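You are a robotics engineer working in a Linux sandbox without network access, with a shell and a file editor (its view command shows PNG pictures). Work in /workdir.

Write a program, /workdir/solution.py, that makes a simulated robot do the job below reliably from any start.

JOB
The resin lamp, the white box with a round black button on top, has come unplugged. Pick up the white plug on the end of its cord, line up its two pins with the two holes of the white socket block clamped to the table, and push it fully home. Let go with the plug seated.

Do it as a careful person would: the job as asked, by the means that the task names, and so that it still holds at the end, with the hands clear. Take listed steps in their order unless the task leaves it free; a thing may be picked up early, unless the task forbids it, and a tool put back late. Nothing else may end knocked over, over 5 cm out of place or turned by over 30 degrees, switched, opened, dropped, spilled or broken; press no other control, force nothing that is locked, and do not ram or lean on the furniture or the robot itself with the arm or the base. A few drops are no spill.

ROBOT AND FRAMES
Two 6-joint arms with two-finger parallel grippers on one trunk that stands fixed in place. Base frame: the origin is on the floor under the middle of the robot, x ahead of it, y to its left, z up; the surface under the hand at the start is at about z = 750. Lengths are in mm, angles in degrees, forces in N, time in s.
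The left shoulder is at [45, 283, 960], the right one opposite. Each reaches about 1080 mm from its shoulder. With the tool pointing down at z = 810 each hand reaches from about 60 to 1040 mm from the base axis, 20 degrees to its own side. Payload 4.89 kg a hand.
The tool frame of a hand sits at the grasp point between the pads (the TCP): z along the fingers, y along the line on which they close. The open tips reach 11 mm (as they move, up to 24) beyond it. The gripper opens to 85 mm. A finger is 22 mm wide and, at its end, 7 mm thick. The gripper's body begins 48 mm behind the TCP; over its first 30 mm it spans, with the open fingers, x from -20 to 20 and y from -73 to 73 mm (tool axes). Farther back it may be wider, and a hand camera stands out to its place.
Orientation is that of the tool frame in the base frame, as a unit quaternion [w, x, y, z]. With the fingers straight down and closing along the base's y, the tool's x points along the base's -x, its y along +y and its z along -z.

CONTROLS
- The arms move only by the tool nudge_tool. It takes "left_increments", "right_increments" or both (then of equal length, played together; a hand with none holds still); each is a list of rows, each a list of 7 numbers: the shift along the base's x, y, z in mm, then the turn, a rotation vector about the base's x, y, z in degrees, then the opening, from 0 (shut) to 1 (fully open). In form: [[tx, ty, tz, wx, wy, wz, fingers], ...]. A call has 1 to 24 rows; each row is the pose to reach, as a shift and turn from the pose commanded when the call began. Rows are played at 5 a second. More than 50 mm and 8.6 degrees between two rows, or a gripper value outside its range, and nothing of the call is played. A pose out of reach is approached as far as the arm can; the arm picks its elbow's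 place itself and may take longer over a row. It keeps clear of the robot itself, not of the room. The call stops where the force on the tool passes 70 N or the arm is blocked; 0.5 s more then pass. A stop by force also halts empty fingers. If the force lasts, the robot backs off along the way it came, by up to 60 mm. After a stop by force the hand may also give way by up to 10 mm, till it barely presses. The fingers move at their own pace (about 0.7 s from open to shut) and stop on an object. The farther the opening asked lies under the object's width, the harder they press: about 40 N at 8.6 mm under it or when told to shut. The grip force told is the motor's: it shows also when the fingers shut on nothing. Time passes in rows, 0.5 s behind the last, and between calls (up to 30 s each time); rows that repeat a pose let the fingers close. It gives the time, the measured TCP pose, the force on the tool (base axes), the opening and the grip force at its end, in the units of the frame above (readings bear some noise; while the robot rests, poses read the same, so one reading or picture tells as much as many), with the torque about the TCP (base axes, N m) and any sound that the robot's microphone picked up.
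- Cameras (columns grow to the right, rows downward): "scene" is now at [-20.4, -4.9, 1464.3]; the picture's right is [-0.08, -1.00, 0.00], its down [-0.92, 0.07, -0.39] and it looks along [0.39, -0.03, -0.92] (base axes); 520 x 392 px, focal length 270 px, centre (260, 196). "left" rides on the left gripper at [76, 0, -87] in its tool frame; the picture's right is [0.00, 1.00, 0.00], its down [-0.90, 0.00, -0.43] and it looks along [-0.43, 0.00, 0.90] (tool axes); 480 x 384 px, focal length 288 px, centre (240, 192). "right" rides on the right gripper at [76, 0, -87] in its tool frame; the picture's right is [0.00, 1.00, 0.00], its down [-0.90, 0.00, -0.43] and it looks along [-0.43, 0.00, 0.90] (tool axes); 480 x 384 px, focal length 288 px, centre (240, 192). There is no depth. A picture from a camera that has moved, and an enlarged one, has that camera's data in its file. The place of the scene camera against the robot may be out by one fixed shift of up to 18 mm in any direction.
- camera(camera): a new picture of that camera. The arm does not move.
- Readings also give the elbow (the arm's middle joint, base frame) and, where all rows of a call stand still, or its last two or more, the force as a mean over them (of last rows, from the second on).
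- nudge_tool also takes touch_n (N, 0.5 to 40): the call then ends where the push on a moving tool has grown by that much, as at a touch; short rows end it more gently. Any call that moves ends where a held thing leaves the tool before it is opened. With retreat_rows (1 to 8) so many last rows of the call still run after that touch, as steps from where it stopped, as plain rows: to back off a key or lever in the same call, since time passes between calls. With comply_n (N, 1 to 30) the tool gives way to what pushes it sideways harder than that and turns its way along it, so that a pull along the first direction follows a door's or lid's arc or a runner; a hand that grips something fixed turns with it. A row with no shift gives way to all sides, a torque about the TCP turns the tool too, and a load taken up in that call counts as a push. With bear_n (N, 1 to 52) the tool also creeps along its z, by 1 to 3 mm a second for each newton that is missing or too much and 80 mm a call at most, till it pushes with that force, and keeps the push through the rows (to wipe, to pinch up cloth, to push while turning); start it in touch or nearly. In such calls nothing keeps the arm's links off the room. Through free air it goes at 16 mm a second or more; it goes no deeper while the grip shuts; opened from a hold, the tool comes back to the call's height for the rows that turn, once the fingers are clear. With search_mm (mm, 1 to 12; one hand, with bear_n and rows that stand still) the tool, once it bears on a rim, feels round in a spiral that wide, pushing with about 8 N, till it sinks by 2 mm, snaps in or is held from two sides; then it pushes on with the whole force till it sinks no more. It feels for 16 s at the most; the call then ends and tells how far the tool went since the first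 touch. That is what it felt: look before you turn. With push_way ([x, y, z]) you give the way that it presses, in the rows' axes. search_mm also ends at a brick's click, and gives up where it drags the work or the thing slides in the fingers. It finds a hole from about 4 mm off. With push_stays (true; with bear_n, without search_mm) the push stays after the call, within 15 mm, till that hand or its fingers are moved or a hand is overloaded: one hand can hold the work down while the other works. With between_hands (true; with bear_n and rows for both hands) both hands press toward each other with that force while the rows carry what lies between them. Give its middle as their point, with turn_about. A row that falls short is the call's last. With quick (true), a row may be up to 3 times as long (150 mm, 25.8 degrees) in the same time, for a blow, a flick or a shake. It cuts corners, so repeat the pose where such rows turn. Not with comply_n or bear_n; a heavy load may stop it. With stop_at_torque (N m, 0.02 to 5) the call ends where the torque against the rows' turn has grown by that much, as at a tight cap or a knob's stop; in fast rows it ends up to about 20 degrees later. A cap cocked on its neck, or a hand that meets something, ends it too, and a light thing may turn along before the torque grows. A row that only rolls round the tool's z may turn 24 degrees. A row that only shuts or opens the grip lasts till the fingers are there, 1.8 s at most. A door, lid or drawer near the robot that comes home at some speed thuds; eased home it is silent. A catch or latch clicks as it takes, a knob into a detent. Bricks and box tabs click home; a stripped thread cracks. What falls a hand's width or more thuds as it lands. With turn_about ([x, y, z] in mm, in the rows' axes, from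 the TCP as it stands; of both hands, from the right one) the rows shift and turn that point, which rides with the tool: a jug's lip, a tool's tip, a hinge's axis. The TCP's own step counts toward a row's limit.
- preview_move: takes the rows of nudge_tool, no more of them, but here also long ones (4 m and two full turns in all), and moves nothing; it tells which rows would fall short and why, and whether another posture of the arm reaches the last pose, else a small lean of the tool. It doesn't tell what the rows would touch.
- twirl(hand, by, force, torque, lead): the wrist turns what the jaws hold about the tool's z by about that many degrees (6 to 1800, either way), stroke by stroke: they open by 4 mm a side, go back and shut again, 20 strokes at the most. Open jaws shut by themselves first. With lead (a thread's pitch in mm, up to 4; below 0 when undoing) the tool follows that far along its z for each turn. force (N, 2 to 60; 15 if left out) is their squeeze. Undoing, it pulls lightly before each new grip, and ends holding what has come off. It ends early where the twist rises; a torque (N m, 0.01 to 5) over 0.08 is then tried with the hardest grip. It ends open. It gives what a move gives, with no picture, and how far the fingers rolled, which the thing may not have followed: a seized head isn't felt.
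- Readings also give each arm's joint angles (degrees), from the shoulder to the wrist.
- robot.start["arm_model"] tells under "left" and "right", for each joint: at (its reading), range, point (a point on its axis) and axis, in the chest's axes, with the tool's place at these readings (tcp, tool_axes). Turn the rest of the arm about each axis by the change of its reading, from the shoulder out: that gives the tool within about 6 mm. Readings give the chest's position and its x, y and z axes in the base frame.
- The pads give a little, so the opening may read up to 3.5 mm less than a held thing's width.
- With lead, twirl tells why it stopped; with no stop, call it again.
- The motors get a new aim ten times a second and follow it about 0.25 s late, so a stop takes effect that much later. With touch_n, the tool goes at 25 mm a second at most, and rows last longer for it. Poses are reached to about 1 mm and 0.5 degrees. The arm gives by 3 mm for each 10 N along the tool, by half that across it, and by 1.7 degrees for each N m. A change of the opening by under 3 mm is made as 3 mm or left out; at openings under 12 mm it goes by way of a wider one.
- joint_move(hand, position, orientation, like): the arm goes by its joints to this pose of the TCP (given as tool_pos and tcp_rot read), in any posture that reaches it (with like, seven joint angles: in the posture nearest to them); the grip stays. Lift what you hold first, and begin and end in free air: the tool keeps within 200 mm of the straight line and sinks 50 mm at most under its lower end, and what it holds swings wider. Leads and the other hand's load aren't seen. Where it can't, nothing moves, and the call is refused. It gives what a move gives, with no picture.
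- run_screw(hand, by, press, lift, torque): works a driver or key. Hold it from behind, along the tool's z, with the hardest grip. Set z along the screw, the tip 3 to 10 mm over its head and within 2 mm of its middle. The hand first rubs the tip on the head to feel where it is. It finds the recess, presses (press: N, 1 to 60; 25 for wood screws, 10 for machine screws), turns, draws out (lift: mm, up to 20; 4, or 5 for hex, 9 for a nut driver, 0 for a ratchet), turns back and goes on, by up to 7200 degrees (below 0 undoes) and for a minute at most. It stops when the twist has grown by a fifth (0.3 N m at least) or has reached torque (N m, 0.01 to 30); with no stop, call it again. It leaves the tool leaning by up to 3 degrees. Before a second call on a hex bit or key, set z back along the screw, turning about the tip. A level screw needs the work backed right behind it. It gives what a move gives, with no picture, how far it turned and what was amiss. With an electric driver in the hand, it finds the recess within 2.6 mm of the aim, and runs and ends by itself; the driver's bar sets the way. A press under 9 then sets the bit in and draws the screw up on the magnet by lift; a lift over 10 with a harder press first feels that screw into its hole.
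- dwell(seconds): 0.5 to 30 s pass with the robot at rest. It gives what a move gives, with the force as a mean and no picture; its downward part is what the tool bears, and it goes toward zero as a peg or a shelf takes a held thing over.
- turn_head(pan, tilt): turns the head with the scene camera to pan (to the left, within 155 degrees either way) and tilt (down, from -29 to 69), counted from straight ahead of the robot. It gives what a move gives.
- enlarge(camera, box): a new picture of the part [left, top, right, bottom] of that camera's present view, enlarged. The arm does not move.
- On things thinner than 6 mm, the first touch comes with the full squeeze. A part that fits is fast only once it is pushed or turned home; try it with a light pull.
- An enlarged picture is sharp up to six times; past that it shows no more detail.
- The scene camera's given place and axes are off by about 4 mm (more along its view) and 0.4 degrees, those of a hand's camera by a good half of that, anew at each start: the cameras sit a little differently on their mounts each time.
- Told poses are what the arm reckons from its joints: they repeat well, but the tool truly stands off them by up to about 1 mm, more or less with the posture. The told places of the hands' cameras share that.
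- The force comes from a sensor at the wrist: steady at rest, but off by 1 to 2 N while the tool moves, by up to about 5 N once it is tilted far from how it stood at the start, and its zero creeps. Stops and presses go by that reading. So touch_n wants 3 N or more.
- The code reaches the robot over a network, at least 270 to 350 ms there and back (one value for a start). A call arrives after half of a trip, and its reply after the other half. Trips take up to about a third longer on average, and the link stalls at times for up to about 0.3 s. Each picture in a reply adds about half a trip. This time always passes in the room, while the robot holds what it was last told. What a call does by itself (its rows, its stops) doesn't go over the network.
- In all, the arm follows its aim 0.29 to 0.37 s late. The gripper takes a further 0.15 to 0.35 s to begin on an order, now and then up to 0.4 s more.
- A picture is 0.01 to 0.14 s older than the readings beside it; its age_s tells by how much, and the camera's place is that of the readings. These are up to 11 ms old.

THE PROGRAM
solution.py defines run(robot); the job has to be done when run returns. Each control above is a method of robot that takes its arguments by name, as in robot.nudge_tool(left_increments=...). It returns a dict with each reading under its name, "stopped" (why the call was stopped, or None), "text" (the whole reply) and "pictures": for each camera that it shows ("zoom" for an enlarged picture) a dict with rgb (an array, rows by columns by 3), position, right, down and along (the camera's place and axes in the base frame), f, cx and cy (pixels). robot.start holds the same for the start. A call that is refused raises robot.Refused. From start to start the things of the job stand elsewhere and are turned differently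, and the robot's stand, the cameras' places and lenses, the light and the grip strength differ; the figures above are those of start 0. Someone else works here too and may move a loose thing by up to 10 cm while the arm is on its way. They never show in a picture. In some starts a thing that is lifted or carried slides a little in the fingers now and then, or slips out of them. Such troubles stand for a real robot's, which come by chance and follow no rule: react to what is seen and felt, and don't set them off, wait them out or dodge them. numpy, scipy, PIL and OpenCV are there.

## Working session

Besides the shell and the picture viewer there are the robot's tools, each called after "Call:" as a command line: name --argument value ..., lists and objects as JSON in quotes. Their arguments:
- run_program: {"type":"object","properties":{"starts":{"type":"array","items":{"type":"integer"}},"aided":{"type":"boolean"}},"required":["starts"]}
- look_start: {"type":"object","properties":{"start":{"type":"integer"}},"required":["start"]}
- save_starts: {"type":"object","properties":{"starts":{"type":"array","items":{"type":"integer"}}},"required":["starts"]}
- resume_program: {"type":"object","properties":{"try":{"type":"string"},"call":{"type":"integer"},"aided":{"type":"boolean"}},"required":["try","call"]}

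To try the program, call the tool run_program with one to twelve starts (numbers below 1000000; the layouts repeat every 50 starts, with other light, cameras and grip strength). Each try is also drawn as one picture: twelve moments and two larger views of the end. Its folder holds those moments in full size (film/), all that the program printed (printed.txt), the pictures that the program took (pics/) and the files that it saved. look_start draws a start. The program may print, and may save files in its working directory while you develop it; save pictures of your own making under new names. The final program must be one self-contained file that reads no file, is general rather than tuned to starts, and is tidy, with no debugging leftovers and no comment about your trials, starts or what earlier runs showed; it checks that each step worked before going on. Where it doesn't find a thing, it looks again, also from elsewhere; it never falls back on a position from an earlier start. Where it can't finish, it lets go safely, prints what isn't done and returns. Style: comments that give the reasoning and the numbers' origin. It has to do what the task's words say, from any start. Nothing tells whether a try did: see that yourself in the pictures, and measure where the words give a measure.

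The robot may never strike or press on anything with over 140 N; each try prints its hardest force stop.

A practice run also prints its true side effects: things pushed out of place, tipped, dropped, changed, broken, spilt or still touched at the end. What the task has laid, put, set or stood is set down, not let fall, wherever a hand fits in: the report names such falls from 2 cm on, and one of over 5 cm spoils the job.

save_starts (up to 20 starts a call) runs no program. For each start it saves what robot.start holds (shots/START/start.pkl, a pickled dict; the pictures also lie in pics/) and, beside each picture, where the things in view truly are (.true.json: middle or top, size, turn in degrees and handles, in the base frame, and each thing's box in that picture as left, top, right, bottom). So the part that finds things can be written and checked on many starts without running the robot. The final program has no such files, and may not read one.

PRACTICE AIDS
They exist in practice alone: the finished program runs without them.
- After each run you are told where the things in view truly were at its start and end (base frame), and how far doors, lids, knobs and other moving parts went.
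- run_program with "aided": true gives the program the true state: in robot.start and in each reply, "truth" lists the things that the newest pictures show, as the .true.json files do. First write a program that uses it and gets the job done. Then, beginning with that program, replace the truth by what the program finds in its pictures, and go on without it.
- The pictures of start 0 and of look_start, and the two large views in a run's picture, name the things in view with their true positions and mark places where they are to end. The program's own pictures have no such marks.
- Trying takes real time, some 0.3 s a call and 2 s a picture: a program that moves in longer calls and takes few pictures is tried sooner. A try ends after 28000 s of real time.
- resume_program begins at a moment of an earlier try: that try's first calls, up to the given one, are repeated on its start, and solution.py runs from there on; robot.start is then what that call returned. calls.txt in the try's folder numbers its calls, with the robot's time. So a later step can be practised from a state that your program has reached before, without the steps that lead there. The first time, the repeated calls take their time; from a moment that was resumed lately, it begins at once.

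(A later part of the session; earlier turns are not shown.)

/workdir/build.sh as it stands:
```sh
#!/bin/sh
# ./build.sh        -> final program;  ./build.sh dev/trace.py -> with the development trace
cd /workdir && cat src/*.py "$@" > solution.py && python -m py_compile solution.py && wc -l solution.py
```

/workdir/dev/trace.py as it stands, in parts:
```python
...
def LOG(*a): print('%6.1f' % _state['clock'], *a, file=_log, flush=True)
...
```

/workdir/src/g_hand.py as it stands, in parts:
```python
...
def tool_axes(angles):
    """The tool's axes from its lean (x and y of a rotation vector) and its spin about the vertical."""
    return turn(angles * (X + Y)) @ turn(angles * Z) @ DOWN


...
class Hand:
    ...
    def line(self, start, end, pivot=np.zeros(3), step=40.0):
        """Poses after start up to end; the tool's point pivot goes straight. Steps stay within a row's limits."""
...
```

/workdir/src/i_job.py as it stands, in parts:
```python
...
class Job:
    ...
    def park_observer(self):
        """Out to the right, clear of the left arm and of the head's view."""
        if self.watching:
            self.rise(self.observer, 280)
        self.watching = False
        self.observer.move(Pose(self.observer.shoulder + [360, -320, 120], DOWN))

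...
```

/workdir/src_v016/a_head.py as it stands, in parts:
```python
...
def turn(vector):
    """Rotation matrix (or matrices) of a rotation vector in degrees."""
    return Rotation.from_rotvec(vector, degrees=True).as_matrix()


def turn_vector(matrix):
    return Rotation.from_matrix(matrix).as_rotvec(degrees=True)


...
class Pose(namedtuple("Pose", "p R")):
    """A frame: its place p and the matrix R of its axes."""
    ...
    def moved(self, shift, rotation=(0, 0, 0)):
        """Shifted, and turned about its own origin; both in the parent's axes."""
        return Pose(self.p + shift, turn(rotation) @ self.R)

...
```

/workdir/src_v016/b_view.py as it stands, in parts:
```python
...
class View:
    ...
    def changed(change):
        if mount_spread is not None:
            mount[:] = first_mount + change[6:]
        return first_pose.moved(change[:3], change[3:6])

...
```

Call:
run_program --starts '[50,52,53,56,58,60]'

```text
start 50: the program ran to its end; ended at 224 s after 119 calls; force stops 0; side effects: none; picture: runs/018_start50/film.png
truly, at the start (base frame, mm): resin lamp plug middle [513.0, -11.0, 771.0], turned -123.0 degrees; socket middle [355.0, 10.0, 782.0], turned 90.0 degrees; clay roller crank middle [684.0, 143.0, 874.0], turned to 0.0 degrees (shut 0.0, open 360.0); back roller middle [656.0, 95.0, 855.0], turned to 0.0 degrees (shut 0.0, open 360.0); resin lamp button middle [490.0, -190.0, 843.0], slid to -0.0 (shut 0.0, open 2.0); resin lamp middle [455.0, -240.0, 795.0], turned 90.0 degrees; resin lamp drawer middle [492.0, -240.0, 774.0], slid to 0.0 (shut 0.0, open 100.0); resin pot lid middle [578.0, -359.0, 779.0], turned 90.0 degrees; sponge middle [665.0, -85.0, 766.0]; resin pot middle [578.0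, -359.0, 765.0], turned 90.0 degrees; rinsing cup middle [725.0, -322.0, 788.0], turned 90.0 degrees; resin lamp cord middle [413.0, -53.0, 763.0]; green paint pot lid middle [601.0, -419.0, 779.0], turned 90.0 degrees; green paint pot middle [601.0, -419.0, 765.0], turned 90.0 degrees; yellow clay ball middle [684.0, -400.0, 763.0]; banding wheel plate middle [435.0, -465.0, 800.0], turned to -0.0 degrees (shut 0.0, open 360.0)
truly, at the end (base frame, mm): resin lamp plug middle [355.0, 10.0, 796.0], turned 90.0 degrees; socket middle [355.0, 10.0, 782.0], turned 90.0 degrees; resin lamp cord middle [396.0, -51.0, 770.0]; resin lamp button middle [490.0, -190.0, 843.0], slid to -0.0 (shut 0.0, open 2.0); paint brush middle [391.0, -606.0, 837.0], turned 90.0 degrees; paint brush middle [426.0, -635.0, 837.0], turned 90.0 degrees; paint brush middle [384.0, -650.0, 838.0], turned 91.0 degrees; back roller middle [656.0, 95.0, 855.0], turned to 0.0 degrees (shut 0.0, open 360.0); resin lamp middle [455.0, -240.0, 795.0], turned 90.0 degrees; brush cup middle [400.0, -630.0, 795.0], turned 90.0 degrees; clay roller crank middle [684.0, 143.0, 874.0], turned to 0.0 degrees (shut 0.0, open 360.0); banding wheel plate middle [435.0, -465.0, 800.0], turned to -0.0 degrees (shut 0.0, open 360.0); resin lamp drawer middle [492.0, -240.0, 774.0], slid to 0.0 (shut 0.0, open 100.0); sponge middle [665.0, -85.0, 766.0]; ball modelling tool middle [587.0, -734.0, 825.0], turned 116.0 degrees; cone modelling tool middle [597.0, -727.0, 826.0], turned 129.0 degrees
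truly, parts that move: clay roller crank turns from 0 (shut) to 360 (open) degrees: 0 at the start, 0 to 0 on the way, 0 at the end; back roller turns from 0 (shut) to 360 (open) degrees: 0 at the start, 0 to 0 on the way, 0 at the end; resin lamp button slides from 0 (shut) to 2 (open) mm: -0 at the start, -0 to -0 on the way, -0 at the end; resin lamp drawer slides from 0 (shut) to 100 (open) mm: 0 at the start, 0 to 0 on the way, 0 at the end; banding wheel plate turns from 0 (shut) to 360 (open) degrees: -0 at the start, -0 to -0 on the way, -0 at the end
Starting over: the plug slipped out of the fingers.
The plug is home.

start 52: the program ran to its end; ended at 228 s after 111 calls; force stops 0; side effects: none; picture: runs/018_start52/film.png
truly, at the start (base frame, mm): resin lamp plug middle [402.0, -93.0, 771.0], turned -135.0 degrees; socket middle [255.0, 10.0, 782.0], turned 90.0 degrees; clay roller crank middle [584.0, 143.0, 874.0], turned to 0.0 degrees (shut 0.0, open 360.0); back roller middle [556.0, 95.0, 855.0], turned to 0.0 degrees (shut 0.0, open 360.0); rinsing cup middle [625.0, -322.0, 788.0], turned 90.0 degrees; green paint pot lid middle [501.0, -419.0, 779.0], turned 90.0 degrees; yellow clay ball middle [584.0, -400.0, 763.0]; resin pot lid middle [478.0, -359.0, 779.0], turned 90.0 degrees; green paint pot middle [501.0, -419.0, 765.0], turned 90.0 degrees; blue paint pot lid middle [472.0, -488.0, 779.0], turned 90.0 degrees; red paint pot lid middle [512.0, -542.0, 779.0], turned 90.0 degrees; clay disc middle [689.0, -371.0, 754.0], turned 90.0 degrees; clay disc middle [690.0, -441.0, 754.0], turned 90.0 degrees; blue paint pot middle [472.0, -488.0, 765.0], turned 90.0 degrees; red paint pot middle [512.0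, -542.0, 765.0], turned 90.0 degrees; dry clay tile middle [640.0, -565.0, 754.0], turned 98.0 degrees
truly, at the end (base frame, mm): resin lamp plug middle [255.0, 10.0, 796.0], turned -90.0 degrees; socket middle [255.0, 10.0, 782.0], turned 90.0 degrees; resin lamp cord middle [255.0, -54.0, 785.0]; paint brush middle [326.0, -635.0, 837.0], turned 90.0 degrees; paint brush middle [291.0, -606.0, 837.0], turned 90.0 degrees; paint brush middle [284.0, -650.0, 838.0], turned 91.0 degrees; cone modelling tool middle [497.0, -727.0, 826.0], turned 129.0 degrees; ball modelling tool middle [487.0, -734.0, 825.0], turned 116.0 degrees; yellow paint pot lid middle [485.0, -600.0, 779.0], turned 90.0 degrees; brush cup middle [300.0, -630.0, 795.0], turned 90.0 degrees; back roller middle [556.0, 95.0, 855.0], turned to 0.0 degrees (shut 0.0, open 360.0); banding wheel plate middle [335.0, -465.0, 800.0], turned to -0.0 degrees (shut 0.0, open 360.0); red paint pot lid middle [512.0, -542.0, 779.0], turned 90.0 degrees; glass tool jar middle [490.0, -739.0, 809.0], turned 111.0 degrees; resin lamp button middle [390.0, -190.0, 843.0], slid to -0.0 (shut 0.0, open 2.0); yellow paint pot middle [485.0, -600.0, 765.0], turned 90.0 degrees
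truly, parts that move: clay roller crank turns from 0 (shut) to 360 (open) degrees: 0 at the start, 0 to 0 on the way, 0 at the end; back roller turns from 0 (shut) to 360 (open) degrees: 0 at the start, 0 to 0 on the way, 0 at the end; banding wheel plate turns from 0 (shut) to 360 (open) degrees: -0 at the start, -0 to -0 on the way, -0 at the end; resin lamp button slides from 0 (shut) to 2 (open) mm: -0 at the start, -0 to -0 on the way, -0 at the end; resin lamp drawer slides from 0 (shut) to 100 (open) mm: 0 at the start, 0 to 0 on the way, 0 at the end
Starting over: the plug slipped out of the fingers.
The plug is home.

start 53: the program ran to its end; ended at 211 s after 114 calls; force stops 0; side effects: none; picture: runs/018_start53/film.png
truly, at the start (base frame, mm): resin lamp plug middle [303.0, -17.0, 771.0], turned -17.0 degrees; socket middle [305.0, 60.0, 782.0], turned 90.0 degrees; clay roller crank middle [634.0, 193.0, 874.0], turned to 0.0 degrees (shut 0.0, open 360.0); resin lamp button middle [440.0, -140.0, 843.0], slid to -0.0 (shut 0.0, open 2.0); back roller middle [606.0, 145.0, 855.0], turned to 0.0 degrees (shut 0.0, open 360.0); resin lamp middle [405.0, -190.0, 795.0], turned 90.0 degrees; resin lamp drawer middle [442.0, -190.0, 774.0], slid to 0.0 (shut 0.0, open 100.0); resin pot lid middle [528.0, -309.0, 779.0], turned 90.0 degrees; resin pot middle [528.0, -309.0, 765.0], turned 90.0 degrees; rinsing cup middle [675.0, -272.0, 788.0], turned 90.0 degrees; green paint pot lid middle [551.0, -369.0, 779.0], turned 90.0 degrees; resin lamp cord middle [339.0, -80.0, 803.0]; sponge middle [615.0, -35.0, 766.0]; green paint pot middle [551.0, -369.0, 765.0], turned 90.0 degrees; yellow clay ball middle [634.0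, -350.0, 763.0]; banding wheel plate middle [385.0, -415.0, 800.0], turned to -0.0 degrees (shut 0.0, open 360.0)
truly, at the end (base frame, mm): resin lamp plug middle [305.0, 60.0, 796.0], turned 90.0 degrees; socket middle [305.0, 60.0, 782.0], turned 90.0 degrees; resin lamp cord middle [399.0, 2.0, 797.0]; paint brush middle [376.0, -585.0, 837.0], turned 90.0 degrees; paint brush middle [334.0, -600.0, 838.0], turned 91.0 degrees; paint brush middle [341.0, -556.0, 837.0], turned 90.0 degrees; resin lamp button middle [440.0, -140.0, 843.0], slid to -0.0 (shut 0.0, open 2.0); brush cup middle [350.0, -580.0, 795.0], turned 90.0 degrees; ball modelling tool middle [537.0, -684.0, 825.0], turned 116.0 degrees; resin lamp middle [405.0, -190.0, 795.0], turned 90.0 degrees; glass tool jar middle [540.0, -689.0, 809.0], turned 111.0 degrees; yellow paint pot lid middle [535.0, -550.0, 779.0], turned 90.0 degrees; banding wheel plate middle [385.0, -415.0, 800.0], turned to -0.0 degrees (shut 0.0, open 360.0); resin lamp drawer middle [442.0, -190.0, 774.0], slid to 0.0 (shut 0.0, open 100.0); yellow paint pot middle [535.0, -550.0, 765.0], turned 90.0 degrees; red paint pot lid middle [562.0, -492.0, 779.0], turned 90.0 degrees
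truly, parts that move: clay roller crank turns from 0 (shut) to 360 (open) degrees: 0 at the start, 0 to 0 on the way, 0 at the end; resin lamp button slides from 0 (shut) to 2 (open) mm: -0 at the start, -0 to -0 on the way, -0 at the end; back roller turns from 0 (shut) to 360 (open) degrees: 0 at the start, 0 to 0 on the way, 0 at the end; resin lamp drawer slides from 0 (shut) to 100 (open) mm: 0 at the start, 0 to 0 on the way, 0 at the end; banding wheel plate turns from 0 (shut) to 360 (open) degrees: -0 at the start, -0 to -0 on the way, -0 at the end
Starting over: the plug slipped out of the fingers.
The plug is home.

start 56: the program ran to its end; ended at 409 s after 202 calls; force stops 0; side effects: none; picture: runs/018_start56/film.png
truly, at the start (base frame, mm): resin lamp plug middle [523.0, -87.0, 771.0], turned -113.0 degrees; socket middle [255.0, 110.0, 782.0], turned 90.0 degrees; clay roller crank middle [584.0, 243.0, 874.0], turned to 0.0 degrees (shut 0.0, open 360.0); back roller middle [556.0, 195.0, 855.0], turned to 0.0 degrees (shut 0.0, open 360.0); resin lamp button middle [390.0, -90.0, 843.0], slid to -0.0 (shut 0.0, open 2.0); rinsing cup middle [625.0, -222.0, 788.0], turned 90.0 degrees; resin pot lid middle [478.0, -259.0, 779.0], turned 90.0 degrees; resin pot middle [478.0, -259.0, 765.0], turned 90.0 degrees; resin lamp drawer middle [392.0, -140.0, 774.0], slid to 0.0 (shut 0.0, open 100.0); resin lamp middle [355.0, -140.0, 795.0], turned 90.0 degrees; green paint pot lid middle [501.0, -319.0, 779.0], turned 90.0 degrees; yellow clay ball middle [584.0, -300.0, 763.0]; green paint pot middle [501.0, -319.0, 765.0], turned 90.0 degrees; sponge middle [565.0, 15.0, 766.0]; resin lamp cord middle [404.0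, -12.0, 766.0]; clay disc middle [689.0, -271.0, 754.0], turned 90.0 degrees
truly, at the end (base frame, mm): resin lamp plug middle [255.0, 110.0, 796.0], turned 90.0 degrees; socket middle [255.0, 110.0, 782.0], turned 90.0 degrees; resin lamp cord middle [312.0, 49.0, 784.0]; resin lamp button middle [390.0, -90.0, 843.0], slid to -0.0 (shut 0.0, open 2.0); paint brush middle [326.0, -535.0, 837.0], turned 90.0 degrees; ball modelling tool middle [487.0, -634.0, 825.0], turned 116.0 degrees; cone modelling tool middle [497.0, -627.0, 826.0], turned 129.0 degrees; back roller middle [556.0, 195.0, 855.0], turned to 0.0 degrees (shut 0.0, open 360.0); paint brush middle [284.0, -550.0, 838.0], turned 91.0 degrees; paint brush middle [291.0, -506.0, 837.0], turned 90.0 degrees; resin lamp middle [355.0, -140.0, 795.0], turned 90.0 degrees; glass tool jar middle [490.0, -639.0, 809.0], turned 111.0 degrees; clay roller crank middle [584.0, 243.0, 874.0], turned to 0.0 degrees (shut 0.0, open 360.0); brush cup middle [300.0, -530.0, 795.0], turned 90.0 degrees; resin lamp drawer middle [392.0, -140.0, 774.0], slid to 0.0 (shut 0.0, open 100.0); yellow paint pot lid middle [485.0, -500.0, 779.0], turned 90.0 degrees
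truly, parts that move: clay roller crank turns from 0 (shut) to 360 (open) degrees: 0 at the start, 0 to 0 on the way, 0 at the end; back roller turns from 0 (shut) to 360 (open) degrees: 0 at the start, 0 to 0 on the way, 0 at the end; resin lamp button slides from 0 (shut) to 2 (open) mm: -0 at the start, -0 to -0 on the way, -0 at the end; resin lamp drawer slides from 0 (shut) to 100 (open) mm: 0 at the start, 0 to 0 on the way, 0 at the end; banding wheel plate turns from 0 (shut) to 360 (open) degrees: -0 at the start, -0 to -0 on the way, -0 at the end
Starting over: the plug slipped out of the fingers.
Starting over: the pins did not go into the holes.
The plug is home.

start 58: the program ran to its end; ended at 232 s after 119 calls; force stops 0; side effects: none; picture: runs/018_start58/film.png
truly, at the start (base frame, mm): resin lamp plug middle [393.0, 71.0, 771.0], turned 170.0 degrees; socket middle [305.0, 110.0, 782.0], turned 90.0 degrees; resin lamp button middle [440.0, -90.0, 843.0], slid to -0.0 (shut 0.0, open 2.0); back roller middle [606.0, 195.0, 855.0], turned to 0.0 degrees (shut 0.0, open 360.0); sponge middle [615.0, 15.0, 766.0]; clay roller crank middle [634.0, 243.0, 874.0], turned to 0.0 degrees (shut 0.0, open 360.0); resin lamp middle [405.0, -140.0, 795.0], turned 90.0 degrees; resin lamp drawer middle [442.0, -140.0, 774.0], slid to 0.0 (shut 0.0, open 100.0); pink polymer clay slab middle [740.0, 20.0, 754.0], turned 96.0 degrees; resin lamp cord middle [359.0, 49.0, 761.0]; rinsing cup middle [675.0, -222.0, 788.0], turned 90.0 degrees; resin pot lid middle [528.0, -259.0, 779.0], turned 90.0 degrees; resin pot middle [528.0, -259.0, 765.0], turned 90.0 degrees; green paint pot lid middle [551.0, -319.0, 779.0],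 turned 90.0 degrees; yellow clay ball middle [634.0, -300.0, 763.0]; green paint pot middle [551.0, -319.0, 765.0], turned 90.0 degrees
truly, at the end (base frame, mm): resin lamp plug middle [305.0, 110.0, 796.0], turned 90.0 degrees; socket middle [305.0, 110.0, 782.0], turned 90.0 degrees; resin lamp cord middle [349.0, 49.0, 769.0]; paint brush middle [376.0, -535.0, 837.0], turned 90.0 degrees; paint brush middle [334.0, -550.0, 838.0], turned 91.0 degrees; resin lamp button middle [440.0, -90.0, 843.0], slid to -0.0 (shut 0.0, open 2.0); paint brush middle [341.0, -506.0, 837.0], turned 90.0 degrees; ball modelling tool middle [537.0, -634.0, 825.0], turned 116.0 degrees; cone modelling tool middle [547.0, -627.0, 826.0], turned 129.0 degrees; resin lamp middle [405.0, -140.0, 795.0], turned 90.0 degrees; brush cup middle [350.0, -530.0, 795.0], turned 90.0 degrees; glass tool jar middle [540.0, -639.0, 809.0], turned 111.0 degrees; resin lamp drawer middle [442.0, -140.0, 774.0], slid to 0.0 (shut 0.0, open 100.0); yellow paint pot lid middle [535.0, -500.0, 779.0], turned 90.0 degrees; short white cord middle [417.0, -705.0, 751.0]; small paint pot lid middle [454.0, -729.0, 760.0], turned 90.0 degrees
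truly, parts that move: resin lamp button slides from 0 (shut) to 2 (open) mm: -0 at the start, -0 to -0 on the way, -0 at the end; back roller turns from 0 (shut) to 360 (open) degrees: 0 at the start, 0 to 0 on the way, 0 at the end; clay roller crank turns from 0 (shut) to 360 (open) degrees: 0 at the start, 0 to 0 on the way, 0 at the end; resin lamp drawer slides from 0 (shut) to 100 (open) mm: 0 at the start, 0 to 0 on the way, 0 at the end; banding wheel plate turns from 0 (shut) to 360 (open) degrees: -0 at the start, -0 to -0 on the way, -0 at the end
Starting over: the plug slipped out of the fingers.
The plug is home.

start 60: the program ran to its end; ended at 355 s after 187 calls; force stops 0; side effects: uv lamp plug was not pressed home; picture: runs/018_start60/film.png
truly, at the start (base frame, mm): resin lamp plug middle [533.0, 42.0, 771.0], turned -165.0 degrees; socket middle [305.0, 60.0, 782.0], turned 90.0 degrees; resin lamp button middle [440.0, -140.0, 843.0], slid to -0.0 (shut 0.0, open 2.0); clay roller crank middle [634.0, 193.0, 874.0], turned to 0.0 degrees (shut 0.0, open 360.0); resin lamp middle [405.0, -190.0, 795.0], turned 90.0 degrees; back roller middle [606.0, 145.0, 855.0], turned to 0.0 degrees (shut 0.0, open 360.0); resin lamp drawer middle [442.0, -190.0, 774.0], slid to 0.0 (shut 0.0, open 100.0); resin pot lid middle [528.0, -309.0, 779.0], turned 90.0 degrees; resin pot middle [528.0, -309.0, 765.0], turned 90.0 degrees; rinsing cup middle [675.0, -272.0, 788.0], turned 90.0 degrees; green paint pot lid middle [551.0, -369.0, 779.0], turned 90.0 degrees; green paint pot middle [551.0, -369.0, 765.0], turned 90.0 degrees; sponge middle [615.0, -35.0, 766.0]; yellow clay ball middle [634.0, -350.0, 763.0];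 banding wheel plate middle [385.0, -415.0, 800.0], turned to -0.0 degrees (shut 0.0, open 360.0); blue paint pot lid middle [522.0, -438.0, 779.0], turned 90.0 degrees
truly, at the end (base frame, mm): resin lamp plug middle [347.0, 133.0, 768.0], turned 30.0 degrees; socket middle [305.0, 60.0, 782.0], turned 90.0 degrees; resin lamp cord middle [377.0, 27.0, 774.0]; paint brush middle [376.0, -585.0, 837.0], turned 90.0 degrees; paint brush middle [334.0, -600.0, 838.0], turned 91.0 degrees; paint brush middle [341.0, -556.0, 837.0], turned 90.0 degrees; brush cup middle [350.0, -580.0, 795.0], turned 90.0 degrees; ball modelling tool middle [537.0, -684.0, 825.0], turned 116.0 degrees; back roller middle [606.0, 145.0, 855.0], turned to 0.0 degrees (shut 0.0, open 360.0); clay roller crank middle [634.0, 193.0, 874.0], turned to 0.0 degrees (shut 0.0, open 360.0); glass tool jar middle [540.0, -689.0, 809.0], turned 111.0 degrees; yellow paint pot lid middle [535.0, -550.0, 779.0], turned 90.0 degrees; banding wheel plate middle [385.0, -415.0, 800.0], turned to -0.0 degrees (shut 0.0, open 360.0); yellow paint pot middle [535.0, -550.0, 765.0], turned 90.0 degrees; resin lamp button middle [440.0, -140.0, 843.0], slid to -0.0 (shut 0.0, open 2.0); red paint pot lid middle [562.0, -492.0, 779.0], turned 90.0 degrees
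truly, parts that move: resin lamp button slides from 0 (shut) to 2 (open) mm: -0 at the start, -0 to -0 on the way, -0 at the end; clay roller crank turns from 0 (shut) to 360 (open) degrees: 0 at the start, 0 to 0 on the way, 0 at the end; back roller turns from 0 (shut) to 360 (open) degrees: 0 at the start, 0 to 0 on the way, 0 at the end; resin lamp drawer slides from 0 (shut) to 100 (open) mm: 0 at the start, 0 to 0 on the way, 0 at the end; banding wheel plate turns from 0 (shut) to 360 (open) degrees: -0 at the start, -0 to -0 on the way, -0 at the end
Starting over: the plug slipped out of the fingers.
Starting over: the hand did not get over the plug.
Starting over: the hand did not get over the plug.
Starting over: the hand did not get over the plug.
Starting over: the hand did not get over the plug.
Starting over: the hand did not get over the plug.
The plug is not in the socket: all attempts are used up.
```

```bash
cd /workdir && sed -i 's/^for d in runs\/$1_start\*; do echo "== $d"; grep "look\\|find_plug\\|plan \\|stopped in\\|heard\\|seen_gap\\|PRINT\\|grip 0\\.\[0-6\]" $d\/trace.txt/for d in runs\/$1_start*; do echo "== $d"; sed -n "\/DROP\/,\\$p" $d\/trace.txt | grep "look\\|find_plug\\|plan \\|stopped in\\|heard\\|seen_gap\\|PRINT\\|grip 0\\.[0-6]"/' br.sh; cp br.sh brd.sh; cat > br.sh <<'E'
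#!/bin/sh
# ./br.sh run [lines] [from-pattern]: brief trace of all tries of a run
for d in runs/$1_start*; do echo "== $d"; sed -n "/${3:-.}/,\$p" $d/trace.txt | awk '/ look /{s=s" "$NF; next} {if(s)print "   looks"s; s=""; print}' | grep "looks\|find_plug\|plan \|stopped in\|heard\|seen_gap\|PRINT\|grip 0\.[0-6]" | sed -e 's/stopped in row \([0-9]*\) (left hand): /STOP\1 /; s/the force on the tool changed.*/touch/; s/, / /g; s/  */ /g; s/ T \[[^]]*\]//; s/find_plug \[[^]]*\]/found/; s/.push_way.: \[0 0 -1\]//' | head -${2:-16} | cut -c1-170; done
E
rm brd.sh; ./br.sh 018 22 DROP
```

```text
== runs/018_start50
 99.3 PRINT DROP low [0.4 0.4 4.3]
 103.9 PRINT Starting over: the plug slipped out of the fingers.
 looks 0.48 0.94
 150.0 found [420.2 -81. 777. ] hd171.9 z[ 9.7 -40. ] 0.94
 150.0 plan caught True 102 bulge -44 w 36.0 58.0 cost 13.0 2.0 tips [ 0. -4. -5.2] pick [ 14.9 18.8 -100.3] place [ -0.1 30. -179.9] cord 0 True
 179.3 #91 l 7 {'touch_n': 14} [419.5 -22.7 838.0] F [-5.5 -1.6 -7.9] w 36.0 43.6 STOP7 touch
 202.3 #107 l 10 {'touch_n': 7} [368.9 9.7 839.0] F [-1.2 1.3 1.8] w 36.0 44.0 STOP8 touch
 206.3 #110 l 8 {'bear_n': 40 } [369.3 9.6 824.6] F [-8.0 3.5 34.5] w 36.0 43.4 ['heard: snap']
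 210.7 seen_gap -0.25
 210.7 PRINT The plug is home.
== runs/018_start52
 103.1 PRINT DROP hover [ 0.2 -1.4 11.1]
 107.0 PRINT Starting over: the plug slipped out of the fingers.
 looks 0.47 0.95
 145.5 found [338.8 39.4 769.9] hd9.9 z[52.8 8.8] 0.97
 145.5 plan caught False 306 bulge 16 w 40.0 62.0 cost 17.0 0.0 tips [-16.1 0. -5. ] pick [-6.4 38.6 9.6] place [-30. -0.1 -89.8] cord -180 True
 205.9 #99 l 10 {'touch_n': 7} [255.0 37.1 833.2] F [0.5 -1.8 -0.6] w 40.0 41.7 STOP9 touch
 209.8 #102 l 8 {'bear_n': 40 } [255.1 37.4 820.3] F [-4.8 1.8 39.1] w 40.0 41.6 ['heard: snap']
 215.3 seen_gap -0.04
 215.3 PRINT The plug is home.
== runs/018_start53
 102.5 PRINT DROP low [ 0.1 -0.7 4.1]
 107.0 PRINT Starting over: the plug slipped out of the fingers.
 looks 0.85
 146.1 found [325.6 52.8 820.3] hd15.2 z[-7.6 27.1] 0.89
 146.1 plan caught True 6 bulge 0 w 36.0 58.0 cost 0.0 0.0 tips [ 0. 0. -6.] pick [-28.4 -7.9 -74.9] place [-0. 0. 0.3] cord 0 True
 190.4 #102 l 10 {'touch_n': 7} [303.4 59.9 835.6] F [-0.5 0.4 -1.6] w 36.0 36.0 STOP9 touch
 193.9 #105 l 8 {'bear_n': 40 } [303.7 59.7 822.9] F [-4.6 6.8 38.9] w 36.0 35.6 ['heard: snap']
 198.3 seen_gap -0.27
 198.3 PRINT The plug is home.
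== runs/018_start56
 110.8 PRINT DROP edge [39.8 -1.1 23.3]
 114.7 PRINT Starting over: the plug slipped out of the fingers.
 looks 0.5 0.6 0.56 1.0
 154.0 found [424.1 184.8 774.9] hd33.1 z[48.4 7.4] 0.98
 154.0 plan caught False 312 bulge 40 w 40.0 62.0 cost 17.0 30.1 tips [-16.1 0. -5. ] pick [ 2.4 29.9 18.5] place [-30. 0.2 -90.3] cord 180 True
 268.8 PRINT Starting over: the pins did not go into the holes.
 282.2 #140 l 12 {'touch_n': 5} [426.8 213.2 796.4] F [2.7 1.0 0.1] w 39.9 31.7 STOP12 touch
 looks 0.49 0.46 0.65 0.91
 329.7 found [427.9 138.8 773. ] hd-80.9 z[40. 6.7] 0.97
 329.7 plan caught False 300 bulge -54 w 36.0 58.0 cost 13.0 93.3 tips [ 0. -4. -5.2] pick [ -2.7 14.8 -170.9] place [ 0.1 30. -0.3] cord 0 True
 387.8 #190 l 10 {'touch_n': 7} [270.9 110.7 831.5] F [1.0 4.1 -4.5] w 36.0 30.9 STOP9 touch
 391.8 #193 l 8 {'bear_n': 40 } [271.2 110.5 819.0] F [-3.8 8.3 38.0] w 36.0 32.1 ['heard: snap']
 396.1 seen_gap -0.34
 396.1 PRINT The plug is home.
== runs/018_start58
 101.7 PRINT DROP low [0.9 0. 4.2]
 106.4 PRINT Starting over: the plug slipped out of the fingers.
 looks 0.46 0.91
 150.7 found [357.9 36.5 775.9] hd160.6 z[ -7.6 -43.8] 0.94
 150.7 plan caught True 96 bulge -38 w 36.0 58.0 cost 28.0 6.2 tips [ 0. -6.5 -0.9] pick [ 22.6 3.8 -111.5] place [ 0.1 30. -180.2] cord 0 True
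 200.3 #102 l 10 {'touch_n': 7} [318.7 112.5 850.8] F [0.3 1.0 0.9] w 36.4 42.0 STOP9 touch
 209.5 seen_gap 3.89
 215.8 #111 l 11 {'touch_n': 5} [305.6 109.8 845.5] F [-0.5 0.6 1.3] w 0.0 30.5 STOP11 touch
 218.6 #112 l 8 {'bear_n': 42 } [305.9 109.5 840.5] F [-9.3 6.8 43.4] w 0.0 31.9 ['heard: snap']
 222.7 seen_gap -0.38
 222.7 PRINT The plug is home.
== runs/018_start60
 96.0 PRINT DROP near [17.8 1.5 11. ]
 100.0 PRINT Starting over: the plug slipped out of the fingers.
 looks 0.49 0.96
 137.3 found [342.5 137.8 772.6] hd29.0 z[-22.2 40.5] 0.95
 137.3 plan caught True 6 bulge 0 w 36.0 58.0 cost 4.0 9.3 tips [ 0. 2.1 -5.6] pick [-29.6 -16. -60.8] place [ 0. 20. -0.] cord 0 True
 153.7 PRINT Starting over: the hand did not get over the plug.
 looks 0.9
 186.1 found [342.7 137.8 773.1] hd29.6 z[-23.1 39.5] 0.91
 186.1 plan caught True 6 bulge 0 w 36.0 58.0 cost 4.0 10.5 tips [ 0. 2.1 -5.6] pick [-28.3 -17. 119.3] place [ 0. 20. -180.] cord 0 True
 208.6 PRINT Starting over: the hand did not get over the plug.
 looks 0.9
 244.1 found [342.5 137.8 772.9] hd29.4 z[-22.6 40.3] 0.94
 244.1 plan caught True 6 bulge 0 w 36.0 58.0 cost 4.0 10.0 tips [ 0. 2.1 -5.6] pick [-29.4 -16.4 -60.5] place [ 0. 20. -0.] cord 0 True
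 255.3 PRINT Starting over: the hand did not get over the plug.
 looks 0.91
 287.7 found [342.6 137.9 772.5] hd29.1 z[-22.2 40.3] 0.94
 287.7 plan caught True 6 bulge 0 w 36.0 58.0 cost 4.0 9.3 tips [ 0. 2.1 -5.6] pick [-29.3 -15.9 119.3] place [ 0. 20. -180.] cord 0 True
 304.8 PRINT Starting over: the hand did not get over the plug.
 looks 0.89
 339.7 found [342.6 137.7 772.4] hd29.4 z[-22.5 40.2] 0.95
 339.7 plan caught True 6 bulge 0 w 36.0 58.0 cost 4.0 10.2 tips [ 0. 2.1 -5.6] pick [-29.2 -16.3 -60.6] place [ 0. 20. -0.] cord 0 True
 350.7 PRINT Starting over: the hand did not get over the plug.
```

```bash
cd /workdir && sed -n '/137.3 plan/,/153.7/p' runs/018_start60/trace.txt | cut -c1-330; sed -n '/186.1 plan/,/208.6/p' runs/018_start60/trace.txt | cut -c1-330;  sed -n '/154.0 plan/,/282.2/p' runs/018_start56/trace.txt | grep -v "fit " | cut -c1-250 | sed 's/, / /g; s/  */ /g'
```

```text
 137.3 plan caught True 6 bulge 0 w 36.0 58.0 cost 4.0 9.3 tips [ 0.   2.1 -5.6] pick [-29.6 -16.  -60.8] place [ 0. 20. -0.] cord 0 True
 153.7   #80 l 9 {'touch_n': 6} [322.0, 175.3, 905.5] F [-1.5, -0.8, 0.5] T [0.16, -0.15, 0.14] w 58.1 0.1  ["left hand out of reach, approached as far as the arm can: row 4 (row 4: the arm would meet the robot's body; short by 9.0 mm and 0.0 degrees)"]
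 186.1 plan caught True 6 bulge 0 w 36.0 58.0 cost 4.0 10.5 tips [ 0.   2.1 -5.6] pick [-28.3 -17.  119.3] place [   0.   20. -180.] cord 0 True
 208.6   #106 l 9 {'touch_n': 6} [321.1, 173.6, 906.3] F [-1.0, -0.5, 0.9] T [0.15, -0.09, 0.11] w 58.1 0.0  ["left hand out of reach, approached as far as the arm can: row 4 (row 4: the arm would meet the robot's body; short by 10.0 mm and 0.0 degrees)"]
 154.0 plan caught False 312 bulge 40 w 40.0 62.0 cost 17.0 30.1 tips [-16.1 0. -5. ] pick [ 2.4 29.9 18.5] place [-30. 0.2 -90.3] cord 180 True
 172.7 #90 l 8 {'touch_n': 6} [453.4 176.5 857.7] F [1.5 1.4 -0.7] T [-0.16 0.24 0.16] w 62.0 0.1 
 176.7 #92 l 7 {'touch_n': 6} [425.1 177.8 805.3] F [0.8 1.8 -0.8] T [-0.22 0.17 0.17] w 62.0 0.0 
 179.1 #93 l 1 {} [425.1 177.7 805.8] F [1.6 1.3 -1.6] T [-0.16 0.29 0.13] w 39.9 31.6 
 179.1 grip 0.98 slid [-0.4 -0.5 -0.3] [0.2 0.1 0.7] tips [143.5 70.6 -33.8] tilt [48.2 7.6] hd 33.8 
 184.1 #95 l 7 {'touch_n': 7} [424.1 177.8 887.5] F [1.7 1.2 -2.3] T [-0.16 0.3 0.13] w 39.9 31.1 
 184.1 grip 0.99 slid [-0.5 -0.5 -0.6] [0.3 0.1 0.6] tips [142.2 70.8 47.9] tilt [48.3 7.4] hd 33.7 
 192.8 #97 l 22 {'touch_n': 7} [269.3 109.3 877.7] F [3.1 0.9 -0.9] T [-0.12 0.26 -0.12] w 39.9 32.0 
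 192.8 grip 0.93 slid [-0.6 0.4 -1. ] [-0.5 -0. 1.4] tips [ 13.8 -26.8 38. ] tilt [0.7 0. ] hd -89.1 
 196.3 #99 l 4 {'touch_n': 7} [256.0 135.8 849.5] F [2.8 1.1 0.1] T [-0.17 0.26 -0.09] w 39.9 31.6 
 196.3 grip 0.91 slid [-0. 0.2 -1.5] [-0.1 -2.1 1.4] tips [ 0. -2. 9.3] tilt [-0.2 2. ] hd -90.7 
 204.0 #102 r 4 {'touch_n': 6} [254.8 -83.5 923.7] F [0.6 0.9 1.3] T [-0.23 0.05 0.09] w 85.1 0.1 
 204.0 grip 0.87 slid [ 0.9 0.2 -1.5] [-0.2 0.2 1.6] tips [ 0. -1.6 9.3] tilt [-0.2 -0.3] hd -90.5 side
 206.3 #105 l 2 {'touch_n': 14} [255.4 136.2 847.9] F [2.2 1.2 0.2] T [-0.18 0.21 -0.05] w 39.9 31.7 ["left hand out of reach approached as far as the arm can: row 1 (row 1: the arm would meet the robot's body; short by 4.0 mm and 0.0 degre
 206.3 grip 0.95 slid [ 0.5 0.5 -1.2] [-0.2 0.4 1.4] tips [-0.2 -0.8 8. ] tilt [-0.3 -0.4] hd -90.7 side
 208.6 #108 l 2 {'touch_n': 14} [255.4 136.2 847.9] F [2.2 1.3 0.4] T [-0.18 0.21 -0.06] w 39.9 31.3 ["left hand out of reach approached as far as the arm can: row 1 (row 1: the arm would meet the robot's body; short by 4.0 mm and 1.0 degre
 208.6 grip 0.97 slid [ 0.5 0.5 -1.2] [-0.1 0.3 1.4] tips [-0.2 -0.8 8. ] tilt [-0.4 -0.4] hd -90.7 side
 210.7 #111 l 2 {'touch_n': 14} [255.4 136.2 847.9] F [2.2 1.0 0.1] T [-0.16 0.22 -0.06] w 39.9 31.8 ["left hand out of reach approached as far as the arm can: row 1 (row 1: the arm would meet the robot's body; short by 4.0 mm and 1.0 degre
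 210.7 grip 0.97 slid [ 0.5 0.5 -1.2] [-0.1 0.3 1.3] tips [-0.2 -0.8 8. ] tilt [-0.4 -0.4] hd -90.7 side
 213.0 #114 l 2 {'touch_n': 14} [255.4 136.2 847.9] F [2.1 1.1 0.3] T [-0.17 0.2 -0.05] w 39.9 32.0 ["left hand out of reach approached as far as the arm can: row 1 (row 1: the arm would meet the robot's body; short by 4.0 mm and 1.0 degree
 213.0 grip 0.96 slid [ 0.5 0.5 -1.2] [-0.1 0.4 1.3] tips [-0.2 -0.8 8. ] tilt [-0.4 -0.4] hd -90.7 side
 215.4 #117 l 10 {'touch_n': 7} [255.4 136.2 847.9] F [2.1 1.1 0.1] T [-0.17 0.2 -0.05] w 39.9 31.5 ["left hand out of reach approached as far as the arm can: row 2 (row 2: the arm would meet the robot's body; short by 3.0 mm and 0.0 degree
 215.4 move fell short left [16. 0.]
 228.3 #118 l 8 {'bear_n': 15 'push_way': [0 0 -1] 'search_mm': 4} [255.5 136.4 845.3] F [2.6 1.1 -0.3] T [-0.2 0.28 -0.1] w 39.9 31.7 ["left hand out of reach approached as far as the arm can: row 1 2 3 4 5 6 7 8 (row 1: the arm
 228.3 grip 0.97 slid [ 0.6 0.1 -1.4] [-0.1 0.3 1.3] tips [-0.5 -0.8 5.3] tilt [-0.3 -0.4] hd -90.7 side
 230.6 #121 l 2 {} [255.2 136.3 848.6] F [2.2 0.8 -0.5] T [-0.18 0.19 -0.04] w 39.9 31.7 
 231.8 #122 l 2 {'touch_n': 14} [256.1 136.4 848.0] F [3.0 1.2 -1.1] T [-0.26 0.31 -0.12] w 39.9 32.4 ["left hand out of reach approached as far as the arm can: row 1 (row 1: the arm would meet the robot's body; short by 4.0 mm and 1.0 degr
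 231.8 grip 0.98 slid [ 0.2 0.2 -1.2] [-0.1 0.3 1.2] tips [ 0.2 -0.3 8.1] tilt [-0.4 -0.4] hd -90.9 side
 234.2 #125 l 10 {'touch_n': 7} [256.0 136.5 848.0] F [2.6 1.3 -1.1] T [-0.28 0.27 -0.09] w 39.9 31.2 ["left hand out of reach approached as far as the arm can: row 2 (row 2: the arm would meet the robot's body; short by 4.0 mm and 0.0 degr
 234.2 move fell short left [16. 0.]
 247.1 #126 l 8 {'bear_n': 15 'push_way': [0 0 -1] 'search_mm': 4} [256.0 136.5 848.0] F [2.7 1.5 -1.2] T [-0.32 0.27 -0.09] w 39.9 32.2 ["left hand out of reach approached as far as the arm can: row 1 2 3 4 5 6 7 8 (row 1: the a
 247.1 grip 0.98 slid [ 0.4 0.3 -1.2] [-0.2 0.2 1.1] tips [ 0.2 -0.4 8.1] tilt [-0.3 -0.3] hd -91.0 side
 249.5 #129 l 2 {} [256.0 136.2 851.7] F [3.2 1.0 -1.2] T [-0.24 0.29 -0.1] w 39.9 31.5 
 250.7 #130 l 2 {'touch_n': 14} [255.8 137.0 849.7] F [2.5 0.5 -0.7] T [-0.15 0.21 -0.04] w 39.9 31.2 ["left hand out of reach approached as far as the arm can: row 1 (row 1: the arm would meet the robot's body; short by 6.0 mm and 1.0 degr
 250.7 move fell short left [6. 0.6]
 250.7 grip 0.92 slid [ 1.1 0.2 -1.2] [-0.1 0.6 0.8] tips [-0.1 -0.6 9.8] tilt [-0.2 -0.6] hd -91.0 side
 253.3 #133 l 10 {'touch_n': 7} [255.8 136.7 848.7] F [2.1 1.1 -1.3] T [-0.25 0.18 -0.03] w 39.9 31.8 ["left hand out of reach approached as far as the arm can: row 3 (row 3: the arm would meet the robot's body; short by 4.0 mm and 0.0 degr
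 253.3 move fell short left [15. 0.2]
 266.2 #134 l 8 {'bear_n': 15 'push_way': [0 0 -1] 'search_mm': 4} [255.6 136.2 845.0] F [2.2 1.3 -0.3] T [-0.21 0.22 -0.06] w 39.9 31.0 ["left hand out of reach approached as far as the arm can: row 1 2 3 4 5 6 7 8 (row 1: the a
 266.2 grip 0.99 slid [ 0.5 0.3 -1.4] [-0.2 0.2 1.1] tips [-0.4 -0.9 5. ] tilt [-0. -0.2] hd -90.8 side
 268.8 #137 l 2 {} [255.6 136.5 849.0] F [2.3 0.3 -0.7] T [-0.12 0.2 -0.04] w 39.9 31.3 
 268.8 PRINT Starting over: the pins did not go into the holes.
 270.1 #138 l 2 {'touch_n': 20} [255.5 136.5 849.0] F [2.4 0.3 -0.8] T [-0.12 0.2 -0.04] w 39.9 31.7 
 278.7 #139 l 14 {'touch_n': 10} [426.3 212.8 849.4] F [0.8 0.4 -2.2] T [-0.31 0.12 0.0] w 39.9 31.7 
 282.2 #140 l 12 {'touch_n': 5} [426.8 213.2 796.4] F [2.7 1.0 0.1] T [-0.18 0.37 -0.14] w 39.9 31.7 stopped in row 12 (left hand): the force on the tool changed by as much as was asked; the 
```

View /workdir/runs/018_start60/film.png

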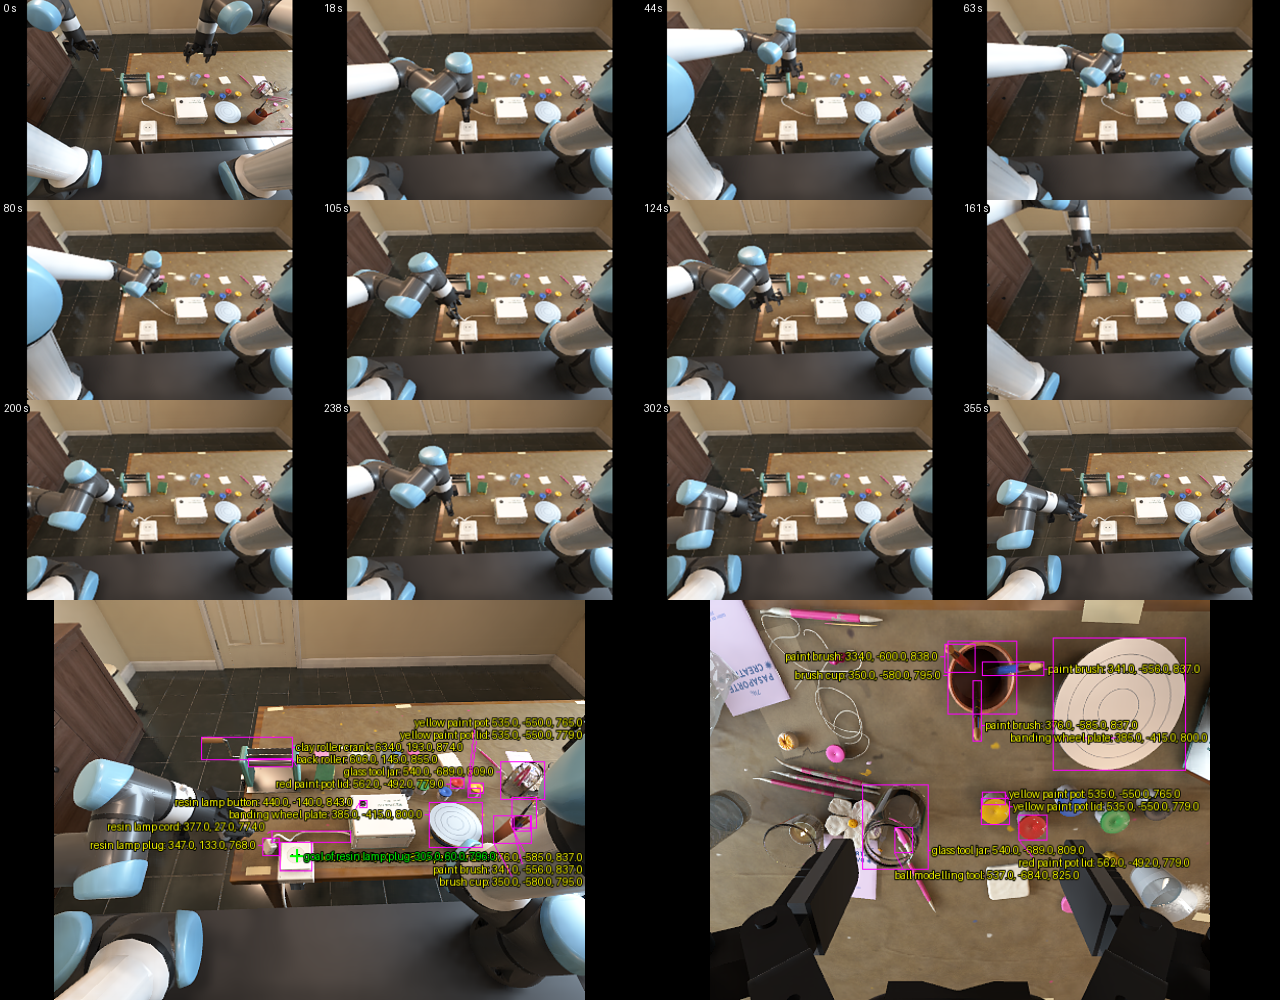

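```bash
cd /workdir && cat > dev/prev.py <<'E'

def _do(self):
    hand=self.hand; self.park_observer()
    def pv(stops):
        poses=[]; at=hand.pose
        for s in stops:
            L=hand.line(at,s,step=1000); poses+=L[len(L)-1::-6][::-1]; at=s
        rows = [[*map(float, pose.p - hand.pose.p), *map(float, turn_vector(pose.R @ hand.pose.R.T)), .7] for pose in poses]
        t=time.time(); r=self.robot.preview_move(left_increments=rows); return r,len(rows),time.time()-t
    for p,a in (((305,60,820),(0,0,0)),((255,136,825),(-30,0,-90)),((335,150,795),(-29,-16,119))):
        P=Pose(np.array(p,float),tool_axes(np.array(a,float)))
        r,n,t=pv([P.moved(150*Z),P]); LOG(n,t,{k:v for k,v in r.items() if k!='pictures'})
    for p in ((255,110,820),(255,10,820),(305,60,820),(355,110,820),(255,190,795),(255,-70,795),(480,-215,795)):
        s=''
        for ang in range(0,360,45):
            for lean in (15,30,42):
                P=Pose(np.array(p,float),tool_axes(lean*turn(ang*Z)@X))
                r,n,t=pv([P.moved(150*Z),P]); s+='x' if 'short' in r['text'].split('\n')[0] and 'short by' in r['text'] else '.'
            s+=' '
        LOG(p,s)
Job.do=_do
E
./build.sh dev/trace.py dev/prev.py
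```

```text
1355 solution.py
```

Call:
run_program --starts '[60]'

```text
start 60: the program ran to its end; ended at 54 s after 173 calls; force stops 0; side effects: none; picture: runs/019_start60/film.png
truly, at the start (base frame, mm): resin lamp plug middle [533.0, 42.0, 771.0], turned -165.0 degrees; socket middle [305.0, 60.0, 782.0], turned 90.0 degrees; resin lamp button middle [440.0, -140.0, 843.0], slid to -0.0 (shut 0.0, open 2.0); clay roller crank middle [634.0, 193.0, 874.0], turned to 0.0 degrees (shut 0.0, open 360.0); resin lamp middle [405.0, -190.0, 795.0], turned 90.0 degrees; back roller middle [606.0, 145.0, 855.0], turned to 0.0 degrees (shut 0.0, open 360.0); resin lamp drawer middle [442.0, -190.0, 774.0], slid to 0.0 (shut 0.0, open 100.0); resin pot lid middle [528.0, -309.0, 779.0], turned 90.0 degrees; resin pot middle [528.0, -309.0, 765.0], turned 90.0 degrees; rinsing cup middle [675.0, -272.0, 788.0], turned 90.0 degrees; green paint pot lid middle [551.0, -369.0, 779.0], turned 90.0 degrees; green paint pot middle [551.0, -369.0, 765.0], turned 90.0 degrees; sponge middle [615.0, -35.0, 766.0]; yellow clay ball middle [634.0, -350.0, 763.0]; banding wheel plate middle [385.0, -415.0, 800.0], turned to -0.0 degrees (shut 0.0, open 360.0); blue paint pot lid middle [522.0, -438.0, 779.0], turned 90.0 degrees
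truly, at the end (base frame, mm): resin lamp plug middle [533.0, 42.0, 771.0], turned -165.0 degrees; socket middle [305.0, 60.0, 782.0], turned 90.0 degrees; paint brush middle [376.0, -585.0, 837.0], turned 90.0 degrees; paint brush middle [334.0, -600.0, 838.0], turned 91.0 degrees; paint brush middle [341.0, -556.0, 837.0], turned 90.0 degrees; clay roller crank middle [634.0, 193.0, 874.0], turned to 0.0 degrees (shut 0.0, open 360.0); back roller middle [606.0, 145.0, 855.0], turned to 0.0 degrees (shut 0.0, open 360.0); brush cup middle [350.0, -580.0, 795.0], turned 90.0 degrees; ball modelling tool middle [537.0, -684.0, 825.0], turned 116.0 degrees; glass tool jar middle [540.0, -689.0, 809.0], turned 111.0 degrees; yellow paint pot lid middle [535.0, -550.0, 779.0], turned 90.0 degrees; banding wheel plate middle [385.0, -415.0, 800.0], turned to -0.0 degrees (shut 0.0, open 360.0); yellow paint pot middle [535.0, -550.0, 765.0], turned 90.0 degrees; red paint pot lid middle [562.0, -492.0, 779.0], turned 90.0 degrees; blue paint pot lid middle [522.0, -438.0, 779.0], turned 90.0 degrees; short white cord middle [417.0, -755.0, 751.0]
truly, parts that move: resin lamp button slides from 0 (shut) to 2 (open) mm: -0 at the start, -0 to -0 on the way, -0 at the end; clay roller crank turns from 0 (shut) to 360 (open) degrees: 0 at the start, 0 to 0 on the way, 0 at the end; back roller turns from 0 (shut) to 360 (open) degrees: 0 at the start, 0 to 0 on the way, 0 at the end; resin lamp drawer slides from 0 (shut) to 100 (open) mm: 0 at the start, 0 to 0 on the way, 0 at the end; banding wheel plate turns from 0 (shut) to 360 (open) degrees: -0 at the start, -0 to -0 on the way, -0 at the end
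The plug is home.
```

```bash
cd /workdir && cut -c1-900 runs/019*/trace.txt
```

```text
   3.3 2 0.400923490524292 {'stopped': None, 'text': 'every row is in reach', 'every row is in reach': ''}
   3.3 4 0.623197078704834 {'stopped': None, 'text': "left hand would fall short: row 4 (row 4: the arm would meet the robot's body; short by 31.0 mm and 0.0 degrees; no clear posture reaches the last pose from here; it does with the tool turned by [0.0, 13.0, -8.0] degrees about the base axes)", 'left hand would fall short': "row 4 (row 4: the arm would meet the robot's body; short by 31.0 mm and 0.0 degrees; no clear posture reaches the last pose from here; it does with the tool turned by [0.0, 13.0, -8.0] degrees about the base axes)"}
   3.3 5 0.7008628845214844 {'stopped': None, 'text': "left hand would fall short: row 5 (row 5: the arm would meet the robot's body; short by 67.0 mm and 0.0 degrees; no clear posture reaches the last pose from here; it does with the tool turned by [-5.0, -13.0, 6.0] degrees about the base axes)", 'left hand would fall short': "row 5 (row 5: the arm would meet the robot's body; short by 67.0 mm and 0.0 degrees; no clear posture reaches the last pose from here; it does with the tool turned by [-5.0, -13.0, 6.0] degrees about the base axes)"}
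   3.3 (255, 110, 820) ... ... ... ... ..x .xx ... ... 
   3.3 (255, 10, 820) ... ... ... ... ... ... ... ... 
   3.3 (305, 60, 820) ... ... ... ... ... ... ... ... 
   3.3 (355, 110, 820) ... ... ... ... ... ... ... ... 
   3.3 (255, 190, 795) ... ... ... ... xxx xxx xxx ... 
   3.3 (255, -70, 795) ..x ... ... ... ... ... ... ..x 
   3.3 (480, -215, 795) ..x ..x ... ... ... ... ... ... 
   3.3 PRINT The plug is home.
  54.2 cpu 1
```

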